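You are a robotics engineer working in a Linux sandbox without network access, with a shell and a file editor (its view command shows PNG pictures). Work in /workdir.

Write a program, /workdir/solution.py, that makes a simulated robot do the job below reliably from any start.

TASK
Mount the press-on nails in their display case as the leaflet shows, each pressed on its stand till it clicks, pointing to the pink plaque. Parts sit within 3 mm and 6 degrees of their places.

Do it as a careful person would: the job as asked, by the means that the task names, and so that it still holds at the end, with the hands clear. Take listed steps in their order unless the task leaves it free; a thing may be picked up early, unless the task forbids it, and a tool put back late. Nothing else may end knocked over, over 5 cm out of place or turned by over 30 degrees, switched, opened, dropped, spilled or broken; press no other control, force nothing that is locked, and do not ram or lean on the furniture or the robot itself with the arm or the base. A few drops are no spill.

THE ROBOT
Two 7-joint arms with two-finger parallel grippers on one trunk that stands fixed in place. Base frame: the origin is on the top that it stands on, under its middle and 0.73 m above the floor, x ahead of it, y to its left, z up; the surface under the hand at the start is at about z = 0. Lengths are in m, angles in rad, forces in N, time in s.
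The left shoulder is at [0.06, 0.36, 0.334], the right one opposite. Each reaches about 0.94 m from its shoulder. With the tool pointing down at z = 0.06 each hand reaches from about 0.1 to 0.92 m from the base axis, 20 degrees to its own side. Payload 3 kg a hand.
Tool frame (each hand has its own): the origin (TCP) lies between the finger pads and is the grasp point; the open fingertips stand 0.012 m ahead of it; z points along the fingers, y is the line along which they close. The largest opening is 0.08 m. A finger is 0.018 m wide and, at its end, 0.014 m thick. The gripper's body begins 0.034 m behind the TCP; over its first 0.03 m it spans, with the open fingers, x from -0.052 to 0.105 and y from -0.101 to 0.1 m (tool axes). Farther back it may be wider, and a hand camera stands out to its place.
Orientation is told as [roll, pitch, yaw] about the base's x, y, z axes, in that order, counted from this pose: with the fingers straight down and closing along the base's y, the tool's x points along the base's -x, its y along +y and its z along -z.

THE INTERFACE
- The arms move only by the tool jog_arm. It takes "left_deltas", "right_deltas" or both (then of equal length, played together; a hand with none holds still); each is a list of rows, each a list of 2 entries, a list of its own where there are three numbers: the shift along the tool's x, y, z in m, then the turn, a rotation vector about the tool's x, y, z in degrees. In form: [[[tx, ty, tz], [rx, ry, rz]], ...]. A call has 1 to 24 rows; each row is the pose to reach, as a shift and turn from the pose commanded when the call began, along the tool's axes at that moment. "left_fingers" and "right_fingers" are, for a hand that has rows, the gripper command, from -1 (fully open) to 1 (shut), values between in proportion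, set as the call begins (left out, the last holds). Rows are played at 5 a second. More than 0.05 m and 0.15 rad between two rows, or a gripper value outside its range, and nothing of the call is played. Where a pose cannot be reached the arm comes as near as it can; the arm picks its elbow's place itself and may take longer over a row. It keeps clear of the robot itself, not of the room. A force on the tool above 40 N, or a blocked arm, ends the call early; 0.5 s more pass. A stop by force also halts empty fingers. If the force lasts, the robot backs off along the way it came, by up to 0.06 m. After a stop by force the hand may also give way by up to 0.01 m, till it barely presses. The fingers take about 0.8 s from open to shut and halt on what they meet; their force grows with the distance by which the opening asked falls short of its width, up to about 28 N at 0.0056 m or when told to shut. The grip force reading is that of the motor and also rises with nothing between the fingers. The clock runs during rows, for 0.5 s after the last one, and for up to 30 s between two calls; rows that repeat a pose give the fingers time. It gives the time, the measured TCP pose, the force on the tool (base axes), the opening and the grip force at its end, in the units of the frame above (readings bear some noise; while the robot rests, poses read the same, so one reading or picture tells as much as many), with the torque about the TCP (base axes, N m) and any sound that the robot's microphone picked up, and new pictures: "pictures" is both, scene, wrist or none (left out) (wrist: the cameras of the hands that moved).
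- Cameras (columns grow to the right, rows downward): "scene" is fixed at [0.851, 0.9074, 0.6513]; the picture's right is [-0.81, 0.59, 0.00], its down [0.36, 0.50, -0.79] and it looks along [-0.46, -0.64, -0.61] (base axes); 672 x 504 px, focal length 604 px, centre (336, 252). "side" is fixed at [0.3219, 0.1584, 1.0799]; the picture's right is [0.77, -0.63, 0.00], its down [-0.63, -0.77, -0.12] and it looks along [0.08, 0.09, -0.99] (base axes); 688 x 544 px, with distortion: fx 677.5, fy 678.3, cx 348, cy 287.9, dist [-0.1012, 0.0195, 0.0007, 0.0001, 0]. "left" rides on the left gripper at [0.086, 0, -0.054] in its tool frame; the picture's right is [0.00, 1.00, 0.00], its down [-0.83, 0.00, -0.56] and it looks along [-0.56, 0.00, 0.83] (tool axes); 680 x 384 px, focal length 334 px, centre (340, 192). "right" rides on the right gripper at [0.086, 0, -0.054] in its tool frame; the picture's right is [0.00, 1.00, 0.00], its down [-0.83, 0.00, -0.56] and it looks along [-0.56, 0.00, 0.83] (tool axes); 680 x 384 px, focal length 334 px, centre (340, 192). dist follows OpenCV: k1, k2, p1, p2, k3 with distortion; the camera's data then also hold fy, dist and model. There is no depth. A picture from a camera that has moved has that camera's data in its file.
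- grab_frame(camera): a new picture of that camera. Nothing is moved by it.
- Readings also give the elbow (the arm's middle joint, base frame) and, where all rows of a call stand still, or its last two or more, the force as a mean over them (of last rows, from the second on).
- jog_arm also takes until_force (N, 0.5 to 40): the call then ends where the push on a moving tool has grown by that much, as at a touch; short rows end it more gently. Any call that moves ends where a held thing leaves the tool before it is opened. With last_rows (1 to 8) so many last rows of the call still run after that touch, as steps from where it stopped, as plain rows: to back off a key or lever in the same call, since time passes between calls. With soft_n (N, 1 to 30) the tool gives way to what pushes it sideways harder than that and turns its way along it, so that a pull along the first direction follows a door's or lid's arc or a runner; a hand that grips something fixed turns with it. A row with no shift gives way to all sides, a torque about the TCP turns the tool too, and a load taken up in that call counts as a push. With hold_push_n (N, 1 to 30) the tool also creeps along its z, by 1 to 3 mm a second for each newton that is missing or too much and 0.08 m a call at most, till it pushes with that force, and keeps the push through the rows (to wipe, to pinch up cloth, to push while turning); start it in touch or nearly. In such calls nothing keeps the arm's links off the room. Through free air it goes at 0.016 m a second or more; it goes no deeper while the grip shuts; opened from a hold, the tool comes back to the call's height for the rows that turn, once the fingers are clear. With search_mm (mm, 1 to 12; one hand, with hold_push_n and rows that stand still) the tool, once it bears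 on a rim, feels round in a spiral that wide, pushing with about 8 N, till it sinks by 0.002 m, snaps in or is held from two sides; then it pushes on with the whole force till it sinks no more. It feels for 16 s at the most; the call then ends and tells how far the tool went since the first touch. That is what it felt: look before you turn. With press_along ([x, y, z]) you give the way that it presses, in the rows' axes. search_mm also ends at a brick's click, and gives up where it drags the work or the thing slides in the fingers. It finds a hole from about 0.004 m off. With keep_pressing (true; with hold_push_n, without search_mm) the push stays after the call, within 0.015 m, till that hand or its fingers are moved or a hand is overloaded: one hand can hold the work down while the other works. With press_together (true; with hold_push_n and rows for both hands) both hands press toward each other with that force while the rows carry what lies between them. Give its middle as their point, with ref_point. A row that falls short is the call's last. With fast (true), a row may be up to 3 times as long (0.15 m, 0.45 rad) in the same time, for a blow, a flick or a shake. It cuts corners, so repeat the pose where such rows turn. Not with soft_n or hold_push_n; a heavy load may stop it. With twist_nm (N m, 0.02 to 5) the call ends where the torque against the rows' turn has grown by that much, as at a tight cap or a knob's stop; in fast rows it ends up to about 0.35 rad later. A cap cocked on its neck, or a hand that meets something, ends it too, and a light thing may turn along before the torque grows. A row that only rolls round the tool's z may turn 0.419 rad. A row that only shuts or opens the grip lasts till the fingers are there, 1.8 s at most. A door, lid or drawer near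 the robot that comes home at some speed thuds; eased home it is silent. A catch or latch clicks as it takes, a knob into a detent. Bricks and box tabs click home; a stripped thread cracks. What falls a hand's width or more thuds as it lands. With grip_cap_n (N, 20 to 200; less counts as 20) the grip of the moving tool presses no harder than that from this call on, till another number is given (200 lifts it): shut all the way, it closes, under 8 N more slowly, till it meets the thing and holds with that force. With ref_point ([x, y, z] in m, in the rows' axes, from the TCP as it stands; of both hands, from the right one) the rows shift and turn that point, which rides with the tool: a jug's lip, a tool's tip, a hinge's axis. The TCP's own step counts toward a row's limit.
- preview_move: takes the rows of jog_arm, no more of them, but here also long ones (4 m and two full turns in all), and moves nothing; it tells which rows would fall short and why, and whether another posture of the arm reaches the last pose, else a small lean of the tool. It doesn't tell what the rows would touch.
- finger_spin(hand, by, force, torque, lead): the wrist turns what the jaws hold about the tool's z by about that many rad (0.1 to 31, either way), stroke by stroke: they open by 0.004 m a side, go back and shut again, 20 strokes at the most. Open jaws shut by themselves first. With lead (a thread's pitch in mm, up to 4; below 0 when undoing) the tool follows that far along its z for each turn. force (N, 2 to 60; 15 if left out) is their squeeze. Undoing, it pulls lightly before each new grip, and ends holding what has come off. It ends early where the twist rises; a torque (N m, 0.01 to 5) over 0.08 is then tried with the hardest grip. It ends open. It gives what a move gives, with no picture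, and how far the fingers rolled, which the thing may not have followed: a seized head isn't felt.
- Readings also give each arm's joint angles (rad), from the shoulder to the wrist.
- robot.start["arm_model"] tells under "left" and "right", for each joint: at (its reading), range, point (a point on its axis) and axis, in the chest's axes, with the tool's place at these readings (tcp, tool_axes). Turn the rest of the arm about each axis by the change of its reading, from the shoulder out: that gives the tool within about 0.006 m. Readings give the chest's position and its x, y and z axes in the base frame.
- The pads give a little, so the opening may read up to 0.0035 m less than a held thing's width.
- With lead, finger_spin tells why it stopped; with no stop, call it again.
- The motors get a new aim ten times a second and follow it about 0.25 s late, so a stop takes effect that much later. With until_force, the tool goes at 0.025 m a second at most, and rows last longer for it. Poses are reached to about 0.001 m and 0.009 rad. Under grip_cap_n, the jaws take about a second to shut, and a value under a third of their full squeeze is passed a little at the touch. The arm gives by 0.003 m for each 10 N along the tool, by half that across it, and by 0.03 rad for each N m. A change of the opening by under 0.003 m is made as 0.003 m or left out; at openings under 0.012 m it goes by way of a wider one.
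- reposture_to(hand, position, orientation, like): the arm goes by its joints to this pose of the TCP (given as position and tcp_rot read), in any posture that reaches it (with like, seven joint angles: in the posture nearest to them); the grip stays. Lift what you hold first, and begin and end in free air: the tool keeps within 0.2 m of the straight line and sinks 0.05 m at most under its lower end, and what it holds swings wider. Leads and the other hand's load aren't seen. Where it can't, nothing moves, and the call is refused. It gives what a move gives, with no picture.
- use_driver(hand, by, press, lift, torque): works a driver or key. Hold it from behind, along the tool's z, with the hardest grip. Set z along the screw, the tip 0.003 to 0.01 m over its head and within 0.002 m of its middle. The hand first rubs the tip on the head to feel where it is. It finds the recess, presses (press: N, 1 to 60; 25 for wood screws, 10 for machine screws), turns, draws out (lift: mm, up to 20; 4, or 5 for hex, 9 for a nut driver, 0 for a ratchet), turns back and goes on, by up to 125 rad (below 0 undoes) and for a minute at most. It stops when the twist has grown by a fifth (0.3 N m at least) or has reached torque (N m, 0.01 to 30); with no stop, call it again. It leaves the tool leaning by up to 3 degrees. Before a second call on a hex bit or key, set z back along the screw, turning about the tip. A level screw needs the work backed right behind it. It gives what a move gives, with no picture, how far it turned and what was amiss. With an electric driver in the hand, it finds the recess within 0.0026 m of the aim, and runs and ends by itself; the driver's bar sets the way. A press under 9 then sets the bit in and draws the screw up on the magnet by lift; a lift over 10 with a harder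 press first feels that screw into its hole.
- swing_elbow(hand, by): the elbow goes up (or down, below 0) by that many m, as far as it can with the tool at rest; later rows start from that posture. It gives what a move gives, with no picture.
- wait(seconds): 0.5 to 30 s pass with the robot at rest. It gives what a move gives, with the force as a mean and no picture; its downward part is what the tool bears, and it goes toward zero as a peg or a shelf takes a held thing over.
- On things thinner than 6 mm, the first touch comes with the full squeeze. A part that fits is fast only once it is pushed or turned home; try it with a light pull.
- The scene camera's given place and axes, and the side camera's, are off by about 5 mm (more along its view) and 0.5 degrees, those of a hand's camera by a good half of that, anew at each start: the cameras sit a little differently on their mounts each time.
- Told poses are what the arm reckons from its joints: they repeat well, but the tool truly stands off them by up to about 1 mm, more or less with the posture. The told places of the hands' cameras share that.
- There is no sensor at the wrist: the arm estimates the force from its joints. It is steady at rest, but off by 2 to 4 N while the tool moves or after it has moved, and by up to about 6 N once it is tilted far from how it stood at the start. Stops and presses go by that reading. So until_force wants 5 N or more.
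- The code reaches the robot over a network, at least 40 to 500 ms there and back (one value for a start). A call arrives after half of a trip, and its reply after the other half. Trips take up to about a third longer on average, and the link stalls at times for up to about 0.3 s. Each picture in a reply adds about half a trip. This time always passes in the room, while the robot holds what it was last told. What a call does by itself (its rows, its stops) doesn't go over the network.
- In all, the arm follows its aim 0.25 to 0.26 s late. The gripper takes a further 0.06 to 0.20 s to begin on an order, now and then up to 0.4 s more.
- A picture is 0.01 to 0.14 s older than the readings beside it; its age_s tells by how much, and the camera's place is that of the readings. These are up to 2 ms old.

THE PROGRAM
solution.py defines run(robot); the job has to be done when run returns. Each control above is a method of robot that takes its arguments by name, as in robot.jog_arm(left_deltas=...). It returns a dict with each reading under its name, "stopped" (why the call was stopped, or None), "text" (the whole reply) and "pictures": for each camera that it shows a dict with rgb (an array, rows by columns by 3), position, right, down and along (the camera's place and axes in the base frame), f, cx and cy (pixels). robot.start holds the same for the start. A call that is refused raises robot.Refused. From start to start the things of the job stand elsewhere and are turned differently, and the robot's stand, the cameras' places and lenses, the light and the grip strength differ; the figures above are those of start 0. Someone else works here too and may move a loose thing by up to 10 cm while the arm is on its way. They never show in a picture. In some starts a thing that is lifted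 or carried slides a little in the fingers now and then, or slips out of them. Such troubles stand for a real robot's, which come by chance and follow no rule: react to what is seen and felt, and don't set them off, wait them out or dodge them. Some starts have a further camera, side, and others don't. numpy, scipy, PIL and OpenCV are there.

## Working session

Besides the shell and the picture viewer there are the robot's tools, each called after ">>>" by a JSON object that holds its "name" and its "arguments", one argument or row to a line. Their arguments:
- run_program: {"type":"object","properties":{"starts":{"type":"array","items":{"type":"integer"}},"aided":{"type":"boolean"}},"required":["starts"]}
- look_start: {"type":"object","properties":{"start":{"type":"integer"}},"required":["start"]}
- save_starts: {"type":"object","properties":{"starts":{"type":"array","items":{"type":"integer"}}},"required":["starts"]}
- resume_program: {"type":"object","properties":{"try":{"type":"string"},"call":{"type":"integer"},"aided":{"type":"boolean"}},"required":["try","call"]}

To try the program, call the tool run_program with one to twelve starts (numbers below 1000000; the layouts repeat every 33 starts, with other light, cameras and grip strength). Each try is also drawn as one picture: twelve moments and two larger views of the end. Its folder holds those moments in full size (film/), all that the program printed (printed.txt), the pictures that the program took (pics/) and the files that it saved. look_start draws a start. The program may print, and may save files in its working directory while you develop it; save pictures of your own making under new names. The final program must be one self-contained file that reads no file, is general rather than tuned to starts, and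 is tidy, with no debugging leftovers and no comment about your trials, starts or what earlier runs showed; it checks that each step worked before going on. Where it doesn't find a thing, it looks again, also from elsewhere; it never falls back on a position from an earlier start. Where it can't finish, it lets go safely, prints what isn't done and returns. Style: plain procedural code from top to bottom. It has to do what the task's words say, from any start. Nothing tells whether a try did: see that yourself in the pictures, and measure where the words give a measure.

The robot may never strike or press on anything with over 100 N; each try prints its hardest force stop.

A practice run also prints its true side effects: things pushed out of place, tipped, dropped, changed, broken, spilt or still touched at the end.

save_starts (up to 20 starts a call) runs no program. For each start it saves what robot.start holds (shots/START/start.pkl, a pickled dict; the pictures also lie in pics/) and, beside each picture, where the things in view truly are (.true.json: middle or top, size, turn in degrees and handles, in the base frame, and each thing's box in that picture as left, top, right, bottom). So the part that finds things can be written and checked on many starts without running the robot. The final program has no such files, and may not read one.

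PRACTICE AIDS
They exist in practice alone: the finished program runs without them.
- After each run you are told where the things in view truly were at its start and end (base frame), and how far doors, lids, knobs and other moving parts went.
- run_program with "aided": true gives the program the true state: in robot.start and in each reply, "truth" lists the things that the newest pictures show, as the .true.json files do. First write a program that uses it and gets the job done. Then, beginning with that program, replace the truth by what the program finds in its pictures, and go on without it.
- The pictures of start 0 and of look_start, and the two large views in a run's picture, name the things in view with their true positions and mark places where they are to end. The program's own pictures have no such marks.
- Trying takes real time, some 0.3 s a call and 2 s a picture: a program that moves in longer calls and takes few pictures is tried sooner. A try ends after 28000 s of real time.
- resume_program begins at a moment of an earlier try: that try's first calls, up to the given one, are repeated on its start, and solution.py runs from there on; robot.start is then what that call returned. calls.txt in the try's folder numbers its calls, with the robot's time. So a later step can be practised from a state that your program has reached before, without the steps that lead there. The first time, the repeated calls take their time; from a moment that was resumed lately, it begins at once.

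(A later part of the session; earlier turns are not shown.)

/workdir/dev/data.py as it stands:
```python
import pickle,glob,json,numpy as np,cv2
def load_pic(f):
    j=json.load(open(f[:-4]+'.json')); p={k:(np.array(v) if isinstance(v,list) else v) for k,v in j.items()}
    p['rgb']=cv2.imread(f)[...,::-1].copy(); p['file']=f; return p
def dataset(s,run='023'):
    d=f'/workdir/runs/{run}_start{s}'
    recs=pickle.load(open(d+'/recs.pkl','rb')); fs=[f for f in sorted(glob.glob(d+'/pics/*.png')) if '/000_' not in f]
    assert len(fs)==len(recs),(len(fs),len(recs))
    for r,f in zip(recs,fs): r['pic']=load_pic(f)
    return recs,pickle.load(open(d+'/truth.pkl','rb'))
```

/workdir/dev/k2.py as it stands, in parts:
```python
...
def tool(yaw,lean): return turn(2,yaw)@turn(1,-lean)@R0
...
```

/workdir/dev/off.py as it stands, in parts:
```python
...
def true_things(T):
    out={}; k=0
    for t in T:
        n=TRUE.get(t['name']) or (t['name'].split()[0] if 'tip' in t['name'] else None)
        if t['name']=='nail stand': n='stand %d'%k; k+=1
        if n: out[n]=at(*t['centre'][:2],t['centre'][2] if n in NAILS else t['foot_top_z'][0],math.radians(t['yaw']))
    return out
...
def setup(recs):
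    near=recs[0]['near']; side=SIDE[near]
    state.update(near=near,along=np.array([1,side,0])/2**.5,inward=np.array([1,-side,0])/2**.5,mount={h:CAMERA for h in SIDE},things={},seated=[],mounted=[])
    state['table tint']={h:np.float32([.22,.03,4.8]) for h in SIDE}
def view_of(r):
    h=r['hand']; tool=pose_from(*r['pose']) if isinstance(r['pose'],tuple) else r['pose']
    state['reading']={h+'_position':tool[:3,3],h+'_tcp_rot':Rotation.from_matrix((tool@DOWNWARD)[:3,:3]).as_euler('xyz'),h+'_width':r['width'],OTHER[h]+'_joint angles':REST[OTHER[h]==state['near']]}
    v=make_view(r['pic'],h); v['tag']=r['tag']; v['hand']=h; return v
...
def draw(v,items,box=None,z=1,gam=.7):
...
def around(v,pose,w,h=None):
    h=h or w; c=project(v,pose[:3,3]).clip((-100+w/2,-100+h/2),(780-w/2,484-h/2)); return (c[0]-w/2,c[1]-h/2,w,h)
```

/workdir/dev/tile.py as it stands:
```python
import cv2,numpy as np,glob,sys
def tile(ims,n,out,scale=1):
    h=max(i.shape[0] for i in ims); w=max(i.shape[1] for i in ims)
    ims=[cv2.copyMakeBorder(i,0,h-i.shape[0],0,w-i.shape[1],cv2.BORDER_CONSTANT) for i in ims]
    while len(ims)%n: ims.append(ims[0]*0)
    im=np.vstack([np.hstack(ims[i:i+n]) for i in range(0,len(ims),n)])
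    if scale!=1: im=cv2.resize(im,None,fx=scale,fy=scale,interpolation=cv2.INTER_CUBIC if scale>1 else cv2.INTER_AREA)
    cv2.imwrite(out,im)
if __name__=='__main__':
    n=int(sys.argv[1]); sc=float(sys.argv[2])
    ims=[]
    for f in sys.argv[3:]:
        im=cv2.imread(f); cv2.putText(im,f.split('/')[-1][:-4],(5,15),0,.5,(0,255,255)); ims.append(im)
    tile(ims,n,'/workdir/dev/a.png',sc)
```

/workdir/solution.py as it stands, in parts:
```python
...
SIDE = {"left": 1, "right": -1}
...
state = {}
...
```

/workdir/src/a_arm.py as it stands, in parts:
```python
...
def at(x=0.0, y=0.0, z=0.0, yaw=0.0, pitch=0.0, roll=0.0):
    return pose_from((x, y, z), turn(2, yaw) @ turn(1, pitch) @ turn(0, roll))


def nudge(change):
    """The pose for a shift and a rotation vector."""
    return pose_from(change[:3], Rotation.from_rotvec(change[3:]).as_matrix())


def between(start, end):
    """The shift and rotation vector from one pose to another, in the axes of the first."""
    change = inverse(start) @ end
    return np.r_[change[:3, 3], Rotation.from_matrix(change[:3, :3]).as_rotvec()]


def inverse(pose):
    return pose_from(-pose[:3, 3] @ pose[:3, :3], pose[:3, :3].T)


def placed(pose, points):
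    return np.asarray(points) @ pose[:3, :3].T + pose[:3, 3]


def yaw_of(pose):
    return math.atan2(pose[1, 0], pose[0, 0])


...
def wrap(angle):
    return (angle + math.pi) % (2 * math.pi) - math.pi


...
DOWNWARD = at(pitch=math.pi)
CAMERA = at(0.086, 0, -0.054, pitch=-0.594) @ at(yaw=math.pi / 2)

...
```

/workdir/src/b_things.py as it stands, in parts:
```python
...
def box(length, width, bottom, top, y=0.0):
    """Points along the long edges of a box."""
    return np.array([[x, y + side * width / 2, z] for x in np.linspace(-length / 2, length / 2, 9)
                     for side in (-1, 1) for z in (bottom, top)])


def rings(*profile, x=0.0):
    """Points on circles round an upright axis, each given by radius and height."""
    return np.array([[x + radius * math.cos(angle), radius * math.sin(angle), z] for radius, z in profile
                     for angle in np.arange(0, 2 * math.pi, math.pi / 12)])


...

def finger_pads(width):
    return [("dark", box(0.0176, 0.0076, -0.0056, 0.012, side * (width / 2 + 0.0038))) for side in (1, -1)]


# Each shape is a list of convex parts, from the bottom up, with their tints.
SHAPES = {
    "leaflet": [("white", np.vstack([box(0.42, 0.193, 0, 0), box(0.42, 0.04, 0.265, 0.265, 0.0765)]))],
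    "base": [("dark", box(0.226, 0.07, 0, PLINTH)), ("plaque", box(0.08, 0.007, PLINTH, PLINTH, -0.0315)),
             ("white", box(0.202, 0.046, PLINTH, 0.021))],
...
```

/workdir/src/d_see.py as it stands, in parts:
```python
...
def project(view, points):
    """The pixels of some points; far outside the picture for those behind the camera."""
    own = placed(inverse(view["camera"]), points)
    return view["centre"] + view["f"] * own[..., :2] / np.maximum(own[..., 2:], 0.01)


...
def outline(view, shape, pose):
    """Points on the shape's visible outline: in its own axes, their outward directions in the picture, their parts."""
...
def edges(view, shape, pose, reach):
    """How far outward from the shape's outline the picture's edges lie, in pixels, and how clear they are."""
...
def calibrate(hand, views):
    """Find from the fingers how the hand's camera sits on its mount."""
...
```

View /workdir/dev/a.png

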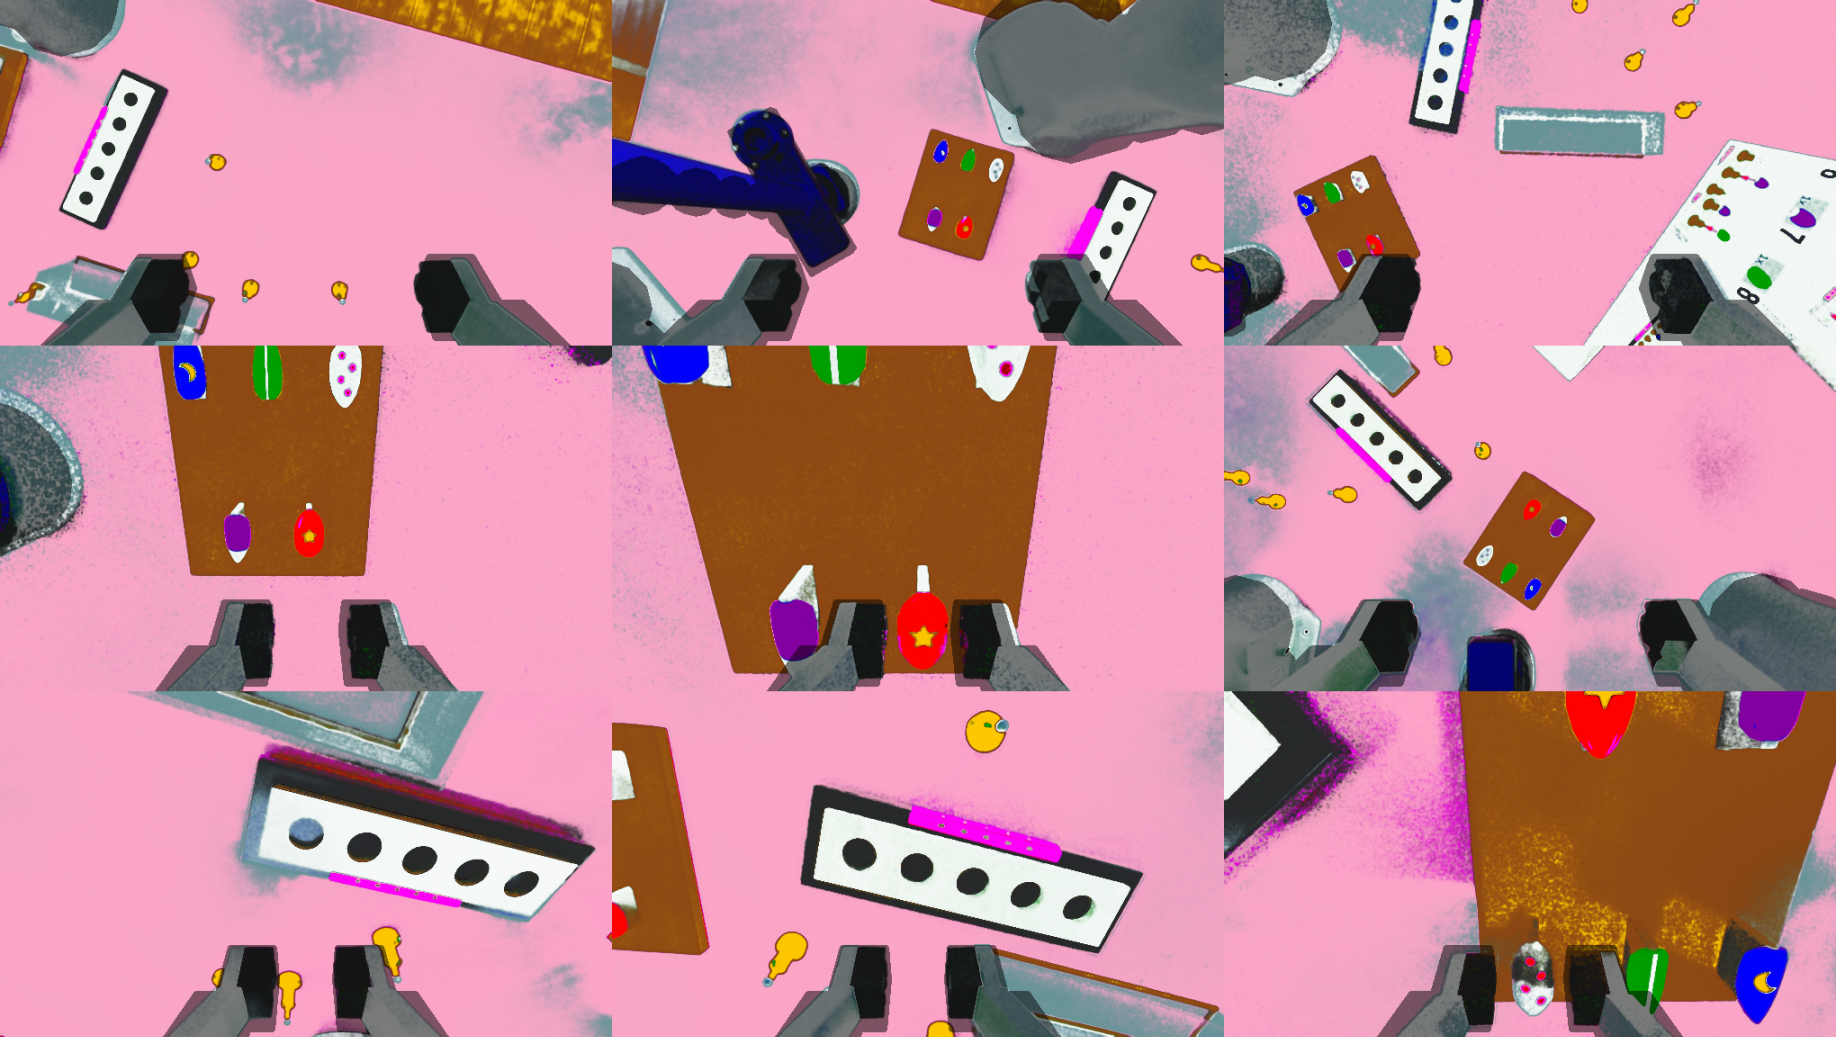

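```bash
cd /workdir/dev; cat > t2.py <<'E'
from off import *
ims=[]; E=[]
for s in range(33,45):
    recs,T=dataset(s); setup(recs); h=state['near']
    rs=[r for r in recs if r['hand']==h]
    pick=[rs[0],rs[1]]+[r for r in rs if r['tag'].startswith('hover stand') or r['tag']=='hover base'][:3]
    views=[view_of(r) for r in pick]
    t=time.time(); a=calibrate(h,views)
    e=between(CAMERA,state['mount'][h])*1000; E.append(e); print(s,h,round(a,2),e,round(time.time()-t,2))
    if s in (33,38,41):
      for r in (pick[0],pick[2]):
        v=view_of(r); v['open'][:]=1; w=v['width']
        for side in (-1,1):
          ims.append(draw(v,[(finger_pads(w),v['tool'])],around(v,v['tool']@at(0,side*(w/2+.004),.003),100,110),4.4))
print(np.mean(E,0),np.std(E,0))
tile(ims,4,'a.png')
E
python3 t2.py
```

```text
33 left 0.44 [ 1.57  1.2  -0.66 -1.13 -0.27 -2.24] 0.07
34 left 0.52 [-4.67  3.13 -2.19 -1.02 -2.13 -1.04] 0.07
35 right 0.57 [-0.74  0.72 -1.55  0.32 -3.03 -4.12] 0.03
36 left 0.46 [-0.75  0.69 -2.04 -0.18 -1.11  0.17] 0.07
37 left 0.45 [-2.23  1.39  1.05  0.06  2.41  0.75] 0.07
38 left 0.47 [-1.68  2.67  1.99  0.32 -3.06 -2.11] 0.05
39 left 0.48 [ 3.14  1.57 -1.16 -1.17 -2.06 -1.94] 0.06
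40 left 0.52 [ 0.35  2.13 -2.23 -1.22  1.15  0.89] 0.07
41 right 0.55 [-2.09  2.63  4.4  -0.99  0.22 -1.2 ] 0.05
42 right 0.53 [2.24 0.28 1.04 0.7  0.63 0.69] 0.07
43 left 0.5 [-1.16  2.05 -0.6  -0.44  1.92  3.39] 0.07
44 right 0.44 [ 1.45  2.51  7.14  0.12 -0.18  0.15] 0.07
[-0.38  1.75  0.43 -0.39 -0.46 -0.55] [2.13 0.87 2.78 0.67 1.77 1.88]
```

View /workdir/dev/a.png

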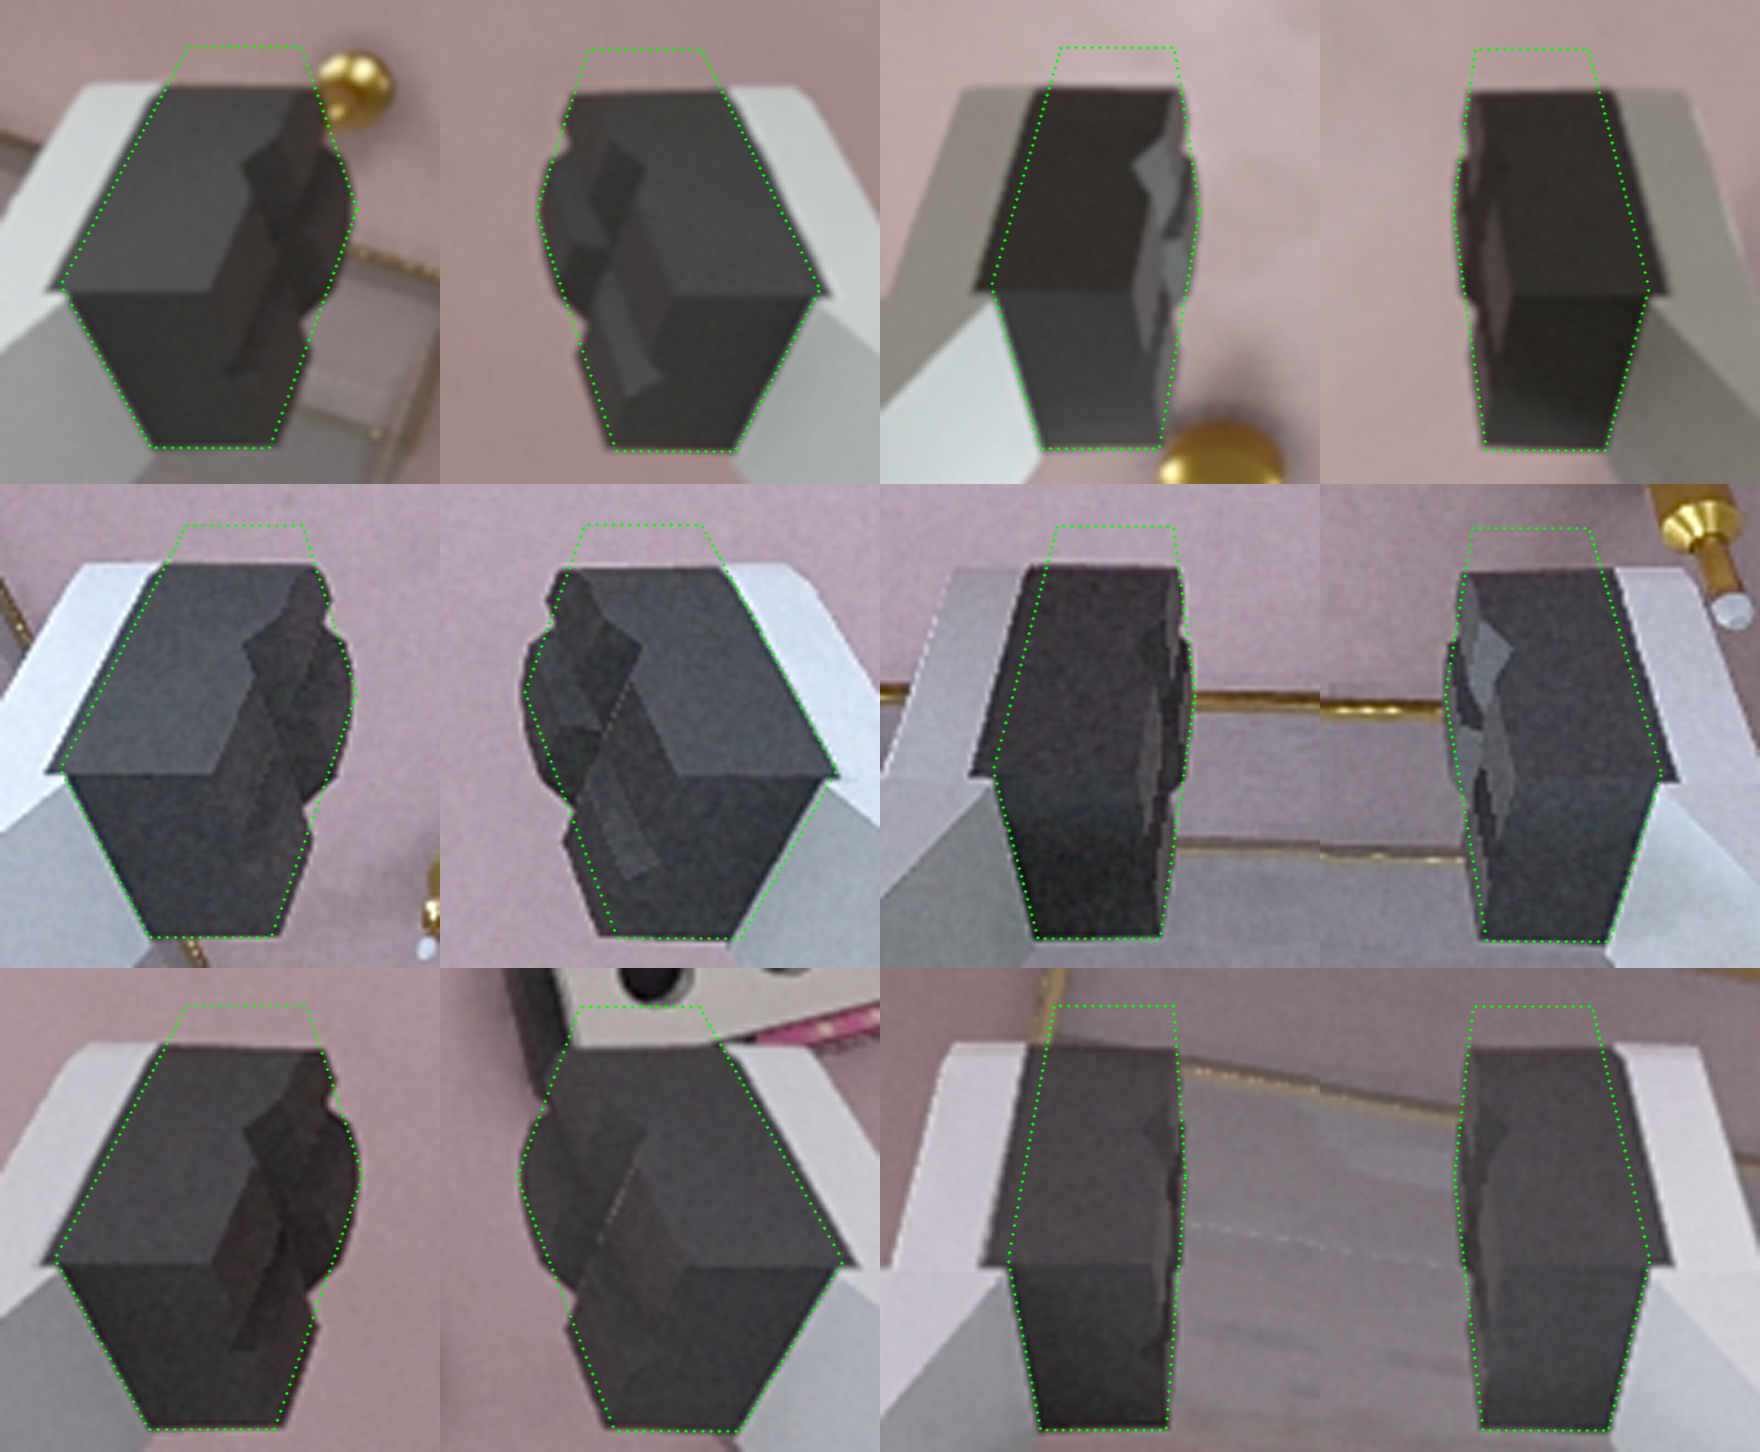

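```bash
cd /workdir/dev; cat > sf.py <<'E'
from off import *
def shapefit(make,p0,sp,groups,rounds=5,first=(8,5,3,2,2),verbose=True):
    """groups: dict(views,guess,spread[,arg]); make(p,view,group)->shape. Joint linearised fit with Schur complement."""
    p=np.array(p0,float); sp=np.array(sp,float)+1e-9
    for it in range(rounds):
        H=np.eye(len(p)); g=-(p-p0)/sp; R=[]; A=[]
        reach=(5,3,2,2,2,2,2,2,2,2)[it]
        for G in groups:
            vs=[dict(v,shape=make(p,v,G)) for v in G['views']]
            spread=np.array(G['spread'])+1e-7
            pose,ag=fit(vs,None,G['guess'],spread,first); G['pose']=pose; G['ag']=ag; A.append(ag)
            J=[];K=[];M=[];W=[]
            for v in vs:
                own,out,miss,clear,_=edges(v,v['shape'],pose,reach)
                if not len(own): continue
                _,_,parts=outline(v,v['shape'],pose)
                pix=project(v,placed(pose,own))
                J.append(np.stack([((project(v,placed(pose@nudge(1e-5*a),own))-pix)*out).sum(1) for a in np.eye(6)],1)/1e-5*spread)
                def dist(q):
                    d=np.zeros(len(pix))
                    for i,(_,pts) in enumerate(make(q,v,G)):
                        m=parts==i
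                        if not m.any(): continue
                        P=project(v,placed(pose,pts)); c=cv2.convexHull(P.astype('f'),returnPoints=False).ravel(); C=P[c]; s=np.roll(C,-1,0)-C
                        n=s[:,::-1]*(1,-1)/(np.linalg.norm(s,axis=1)[:,None]+1e-9)
                        d[m]=-(pix[m]@n.T-(C*n).sum(1)).max(1)
                    return d
                K.append(np.stack([(dist(p+.02*sp*a)-dist(p-.02*sp*a))/.04 for a in np.eye(len(p))],1)); M.append(miss); W.append(clear)
            if not J: continue
            J,K,M,W=np.vstack(J),np.vstack(K),np.concatenate(M),np.concatenate(W)
            w=W/(1+(M/(reach/2.))**2)**2/2; R.append(np.average(np.abs(M),weights=W+1e-9))
            Hjj=J.T*w@J+np.eye(6); Hkj=K.T*w@J; gj=J.T*w@M-between(G['guess'],pose)/spread
            H+=K.T*w@K-Hkj@np.linalg.solve(Hjj,Hkj.T); g+=K.T*w@M-Hkj@np.linalg.solve(Hjj,gj)
        p=p+np.linalg.solve(H,g)*sp
        if verbose: print(it,'res %.3f ag %.2f'%(np.mean(R),np.mean(A)),p*1000)
    print('sd',np.sqrt(np.diag(np.linalg.inv(H)))*sp*1000)
    return p
E
cat > t3.py <<'E'
from sf import *
def pads(p,w):
    a,z0,b,z1,c,z2,t,t0,e=p
    pr=[(a,z0,t),(b,z1,t),(c,z2,t),(-c,z2,t0),(-b,z1,t0),(-a,z0,t0)]
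    return [('dark',np.array([[x,side*(w/2+y),z] for x,z,T in pr for y in (e,T)])) for side in (1,-1)]
MEAN=CAMERA@nudge(np.array([-.1,-.9,-.1,-3.3,.3,-.3])/1000)
groups=[]
for s in range(33,45):
    recs,T=dataset(s); setup(recs)
    for h in SIDE:
        rs=[r for r in recs if r['hand']==h]
        wide=[r for r in rs if r['width']>.07][:2]; nar=[r for r in rs if r['tag'].startswith('hover') and r['width']<.05][-3:]
        if not wide or not nar: continue
        vs=[view_of(r) for r in wide+nar]
        vs=[dict(v,camera=np.eye(4),open=np.ones_like(v['open']),tints={'dark':v['tints']['dark']}) for v in vs]
        groups.append(dict(views=vs,guess=np.eye(4),spread=[.002]*3+[.003]*3,name=(s,h)))
mk=lambda p,v,G:[(t,placed(inverse(MEAN),P)) for t,P in pads(p,v['width'])]
p=shapefit(mk,np.array([.0088,-.0056,.0086,.008,.005,.012,.0084,.0076,0]),[.001,.001,.001,.002,.002,.00001,.001,.001,.0003],groups,7,(20,12,8,5,3,3,2,2))
E=np.array([between(np.eye(4),inverse(G['pose']))*1000 for G in groups])
for G,e in zip(groups,E): print(G['name'],round(G['ag'],2),e)
print(E.mean(0),E.std(0))
ims=[]
for G in groups[:3]:
  for v in (G['views'][0],G['views'][-1]):
    for side in (-1,1): ims.append(draw(v,[(mk(p,v,G),G['pose'])],around(v,G['pose']@inverse(MEAN)@at(0,side*(v['width']/2+.004),.003),100,110),4.4))
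tile(ims,4,'a.png')
E
python3 t3.py
```

```text
0 res 0.954 ag 0.66 [ 9.02 -4.98  8.69  8.88  5.28 12.    8.74  8.    0.34]
1 res 0.595 ag 0.73 [ 9.06 -4.86  8.67  9.14  5.33 12.    8.84  8.09  0.42]
2 res 0.980 ag 0.73 [ 9.3  -4.95  8.85  9.29  5.64 12.    8.95  8.08  0.32]
3 res 0.661 ag 0.72 [ 9.32 -5.02  9.    9.35  5.82 12.    9.07  8.12  0.24]
4 res 0.478 ag 0.67 [ 9.28 -5.21  9.02  9.23  5.74 12.    9.17  8.11  0.21]
5 res 0.414 ag 0.64 [ 9.22 -5.31  8.98  9.23  5.68 12.    9.24  8.1   0.19]
6 res 0.389 ag 0.62 [ 9.17 -5.36  8.94  9.25  5.67 12.    9.26  8.08  0.18]
sd [0.03 0.05 0.05 0.07 0.06 0.01 0.02 0.03 0.01]
(33, 'left') 0.53 [ 1.48  0.75 -2.26 -0.65  0.93 -3.44]
(34, 'left') 0.63 [-4.45  2.85 -3.59 -0.95 -3.42 -1.  ]
(35, 'right') 0.64 [-0.88 -0.17 -3.28  0.29 -0.68  3.36]
(36, 'left') 0.57 [-0.8  -0.21 -4.28 -0.52 -0.02 -0.98]
(37, 'left') 0.57 [-1.91  0.43 -1.32 -0.06 -0.16  1.6 ]
(38, 'left') 0.66 [-1.76  2.1   0.14  0.38 -0.6  -4.6 ]
(39, 'left') 0.57 [ 2.9   1.36 -2.53 -0.2   0.19 -3.32]
(40, 'left') 0.65 [ 0.71  1.86 -3.64 -0.81 -0.98  1.54]
(41, 'right') 0.64 [-2.    2.34  2.97 -0.08 -0.12 -0.85]
(42, 'right') 0.68 [ 2.11 -0.77 -1.36  0.24  2.75  0.36]
(43, 'left') 0.64 [-1.14  1.78 -2.03  0.09  2.06  2.16]
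(44, 'right') 0.69 [ 1.29  1.41  5.06  0.8   1.84 -0.99]
[-0.37  1.14 -1.34 -0.12  0.15 -0.51] [2.02 1.09 2.7  0.51 1.56 2.34]
```

View /workdir/dev/a.png

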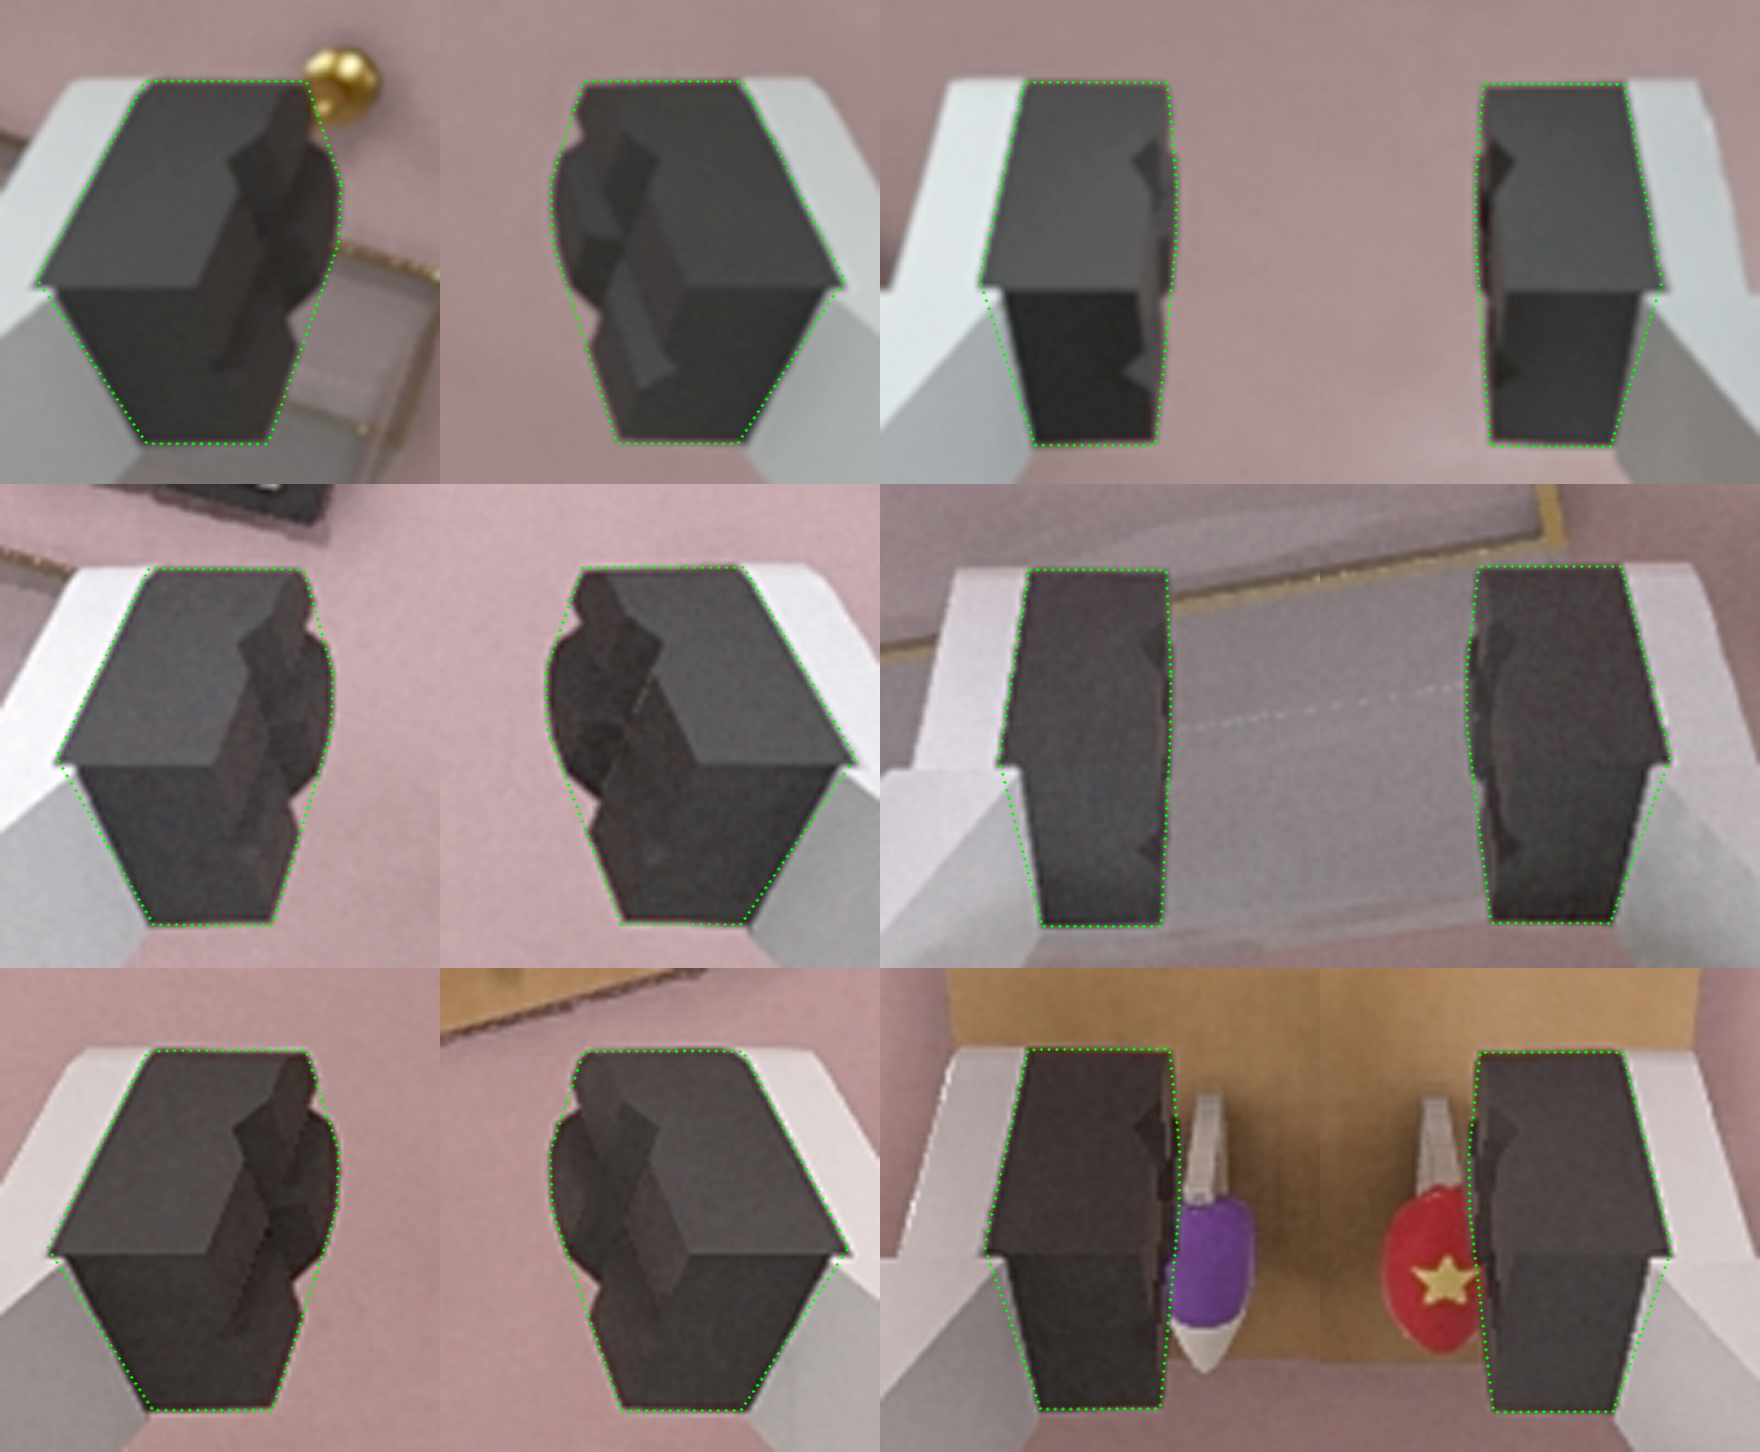

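```bash
cd /workdir; python3 - <<'E'
s=open('src/b_things.py').read()
a=s.index('def finger_pads'); b=s.index('# Each shape')
s=s[:a]+'''def finger_pads(width):
    corners = ((0.0091, -0.0054), (0.0089, 0.0092), (0.0057, 0.012))
    pad = np.array([[way * x, width / 2 + y, z] for x, z in corners
                    for way, back in ((1, 0.0093), (-1, 0.0081)) for y in (0.0002, back)])
    return [("dark", pad), ("dark", pad * (1, -1, 1))]


'''+s[b:]
open('src/b_things.py','w').write(s)
s=open('src/a_arm.py').read()
s=s.replace('CAMERA = at(0.086, 0, -0.054, pitch=-0.594)','CAMERA = at(0.0864, 0, -0.0538, pitch=-0.597)')
open('src/a_arm.py','w').write(s)
E
cd dev; cat >> off.py <<'E'
def prepared(s,keep=lambda r:True,run='023'):
    recs,T=dataset(s,run); setup(recs)
    for h in SIDE:
        rs=[r for r in recs if r['hand']==h]
        use=[r for r in rs if r['width']>.07][:2]+[r for r in rs if r['tag'].startswith('hover') and r['width']<.05][-3:]
        if use: calibrate(h,[view_of(r) for r in use])
    return [view_of(r) for r in recs if keep(r)],true_things(T)
def slim(v,*t): return dict(v,tints={k:v['tints'][k] for k in t})
def report(groups):
    E=[]
    for G in groups:
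        d=G['pose'][:3,3]-G['true'][:3,3]; tool=G['views'][0]['tool']; f=-tool[:2,1]; y=tool[:2,1]/np.linalg.norm(tool[:2,1]); x=np.array([-y[1],y[0]])
        E.append([1000*d[:2]@x,1000*d[:2]@y,1000*d[2],math.degrees(wrap(yaw_of(G['pose'])-yaw_of(G['true']))),G['ag']])
    E=np.array(E); print('toward camera, lateral, z, yaw, ag: mean',E.mean(0),'sd',E.std(0),'max',np.abs(E).max(0),'min ag %.2f'%E[:,4].min()); return E
E
cat > t4.py <<'E'
from sf import *
B=[];S=[]
for s in range(33,45):
    vs,th=prepared(s,lambda r:r['tag'].startswith(('hover base','hover stand')))
    for v in vs:
        if 'base' in v['tag']: B.append(dict(views=[slim(v,'dark','white','plaque')],guess=th['base'],true=th['base'],spread=[.003,.003,.0007,.002,.002,.03]))
        else:
            t=th[v['tag'][6:]]; S.append(dict(views=[slim(v,'gold','white')],guess=t,true=t,spread=[.003,.003,.0005,.002,.002,0]))
mk=lambda p,v,G:[("dark", box(p[0], p[1], 0, p[2])), ("plaque", np.vstack([box(p[3], p[4], p[2], p[2]+.0003, -p[1]/2+p[4]/2),box(p[3],0,p[5],p[5],-p[1]/2)])),("white", box(p[6], p[7], p[2], p[8]))]
p=shapefit(mk,np.array([.226,.07,.014,.08,.007,.004,.202,.046,.021]),[.0003,.0003,.001,.01,.003,.004,.003,.003,.0003],B,6,(12,8,5,3,2,2))
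E=report(B)
ims=[draw(G['views'][0],[(mk(p,0,0),G['pose'])],around(G['views'][0],G['pose'],440,260),2) for G in B[:12:3]]
tile(ims,2,'a.png')
mk=lambda p,v,G:[("gold", rings((p[0], 0), (p[0], p[1]))), ("gold", rings((p[2], p[1]), (p[2], p[3]), (p[4], p[5]))),("gold", rings((p[4], p[5]), (p[4], p[7]))), ("white", rings((p[6], p[7]),(p[6], p[9]), (p[8], .046)))]
p=shapefit(mk,np.array([.011,.006,.006,.029,.0025,.032,.003,.043,.0012,.044]),[.0003,.002,.0005,.003,.0005,.003,.0005,.001,.0005,.001],S,6)
E=report(S)
ims=[draw(G['views'][0],[(mk(p,0,0),G['pose'])],around(G['views'][0],G['pose']@at(z=.025),70,90),4) for G in S[:24:4]]
tile(ims,6,'b.png')
cv2.imwrite('a.png',np.vstack([cv2.imread('a.png')[:,:1680],cv2.imread('b.png')]))
E
python3 t4.py
```

```text
0 res 1.307 ag 0.44 [225.52  69.37  13.53  81.98   7.57  -2.54 203.71  46.67  20.95]
1 res 0.650 ag 0.62 [225.84  69.4   12.99  83.81   7.93  -4.07 204.4   47.11  20.62]
2 res 0.446 ag 0.66 [225.95  69.16  12.96  83.86   7.43  -4.06 203.96  46.98  20.6 ]
3 res 0.362 ag 0.63 [226.01  69.02  13.03  84.06   7.11  -3.59 203.96  47.01  20.56]
4 res 0.367 ag 0.62 [226.    68.96  13.06  84.13   6.97  -2.21 203.98  47.01  20.53]
5 res 0.353 ag 0.61 [226.02  68.91  13.06  84.21   6.91  -1.15 204.01  47.01  20.51]
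sd [0.21 0.1  0.17 0.5  0.05 0.39 0.2  0.06 0.15]
toward camera, lateral, z, yaw, ag: mean [-0.55 -0.09 -0.05 -0.1   0.61] sd [1.1  0.47 0.43 0.41 0.09] max [3.53 1.59 0.87 1.01 0.8 ] min ag 0.38
0 res 0.973 ag 0.58 [10.71  5.41  5.58 27.11  2.48 32.    2.56 41.7   1.2  42.95]
1 res 0.446 ag 0.68 [10.65  5.36  5.51 27.03  2.27 32.    2.5  41.48  0.92 42.72]
2 res 0.687 ag 0.68 [10.72  6.16  5.71 27.21  2.43 32.    2.47 41.73  1.09 42.91]
3 res 0.567 ag 0.68 [10.79  6.9   5.83 27.75  2.44 32.    2.49 41.98  1.19 43.06]
4 res 0.416 ag 0.68 [10.85  7.17  5.87 28.28  2.42 32.    2.52 42.08  1.22 43.2 ]
5 res 0.345 ag 0.66 [10.88  7.18  5.89 28.39  2.42 32.    2.54 42.1   1.21 43.31]
sd [0.05 0.37 0.07 0.32 0.24 3.   0.09 0.3  0.16 0.4 ]
toward camera, lateral, z, yaw, ag: mean [-0.5  -0.1   0.04  0.    0.66] sd [0.38 0.5  0.03 0.   0.07] max [1.23 1.23 0.09 0.   0.76] min ag 0.49
```

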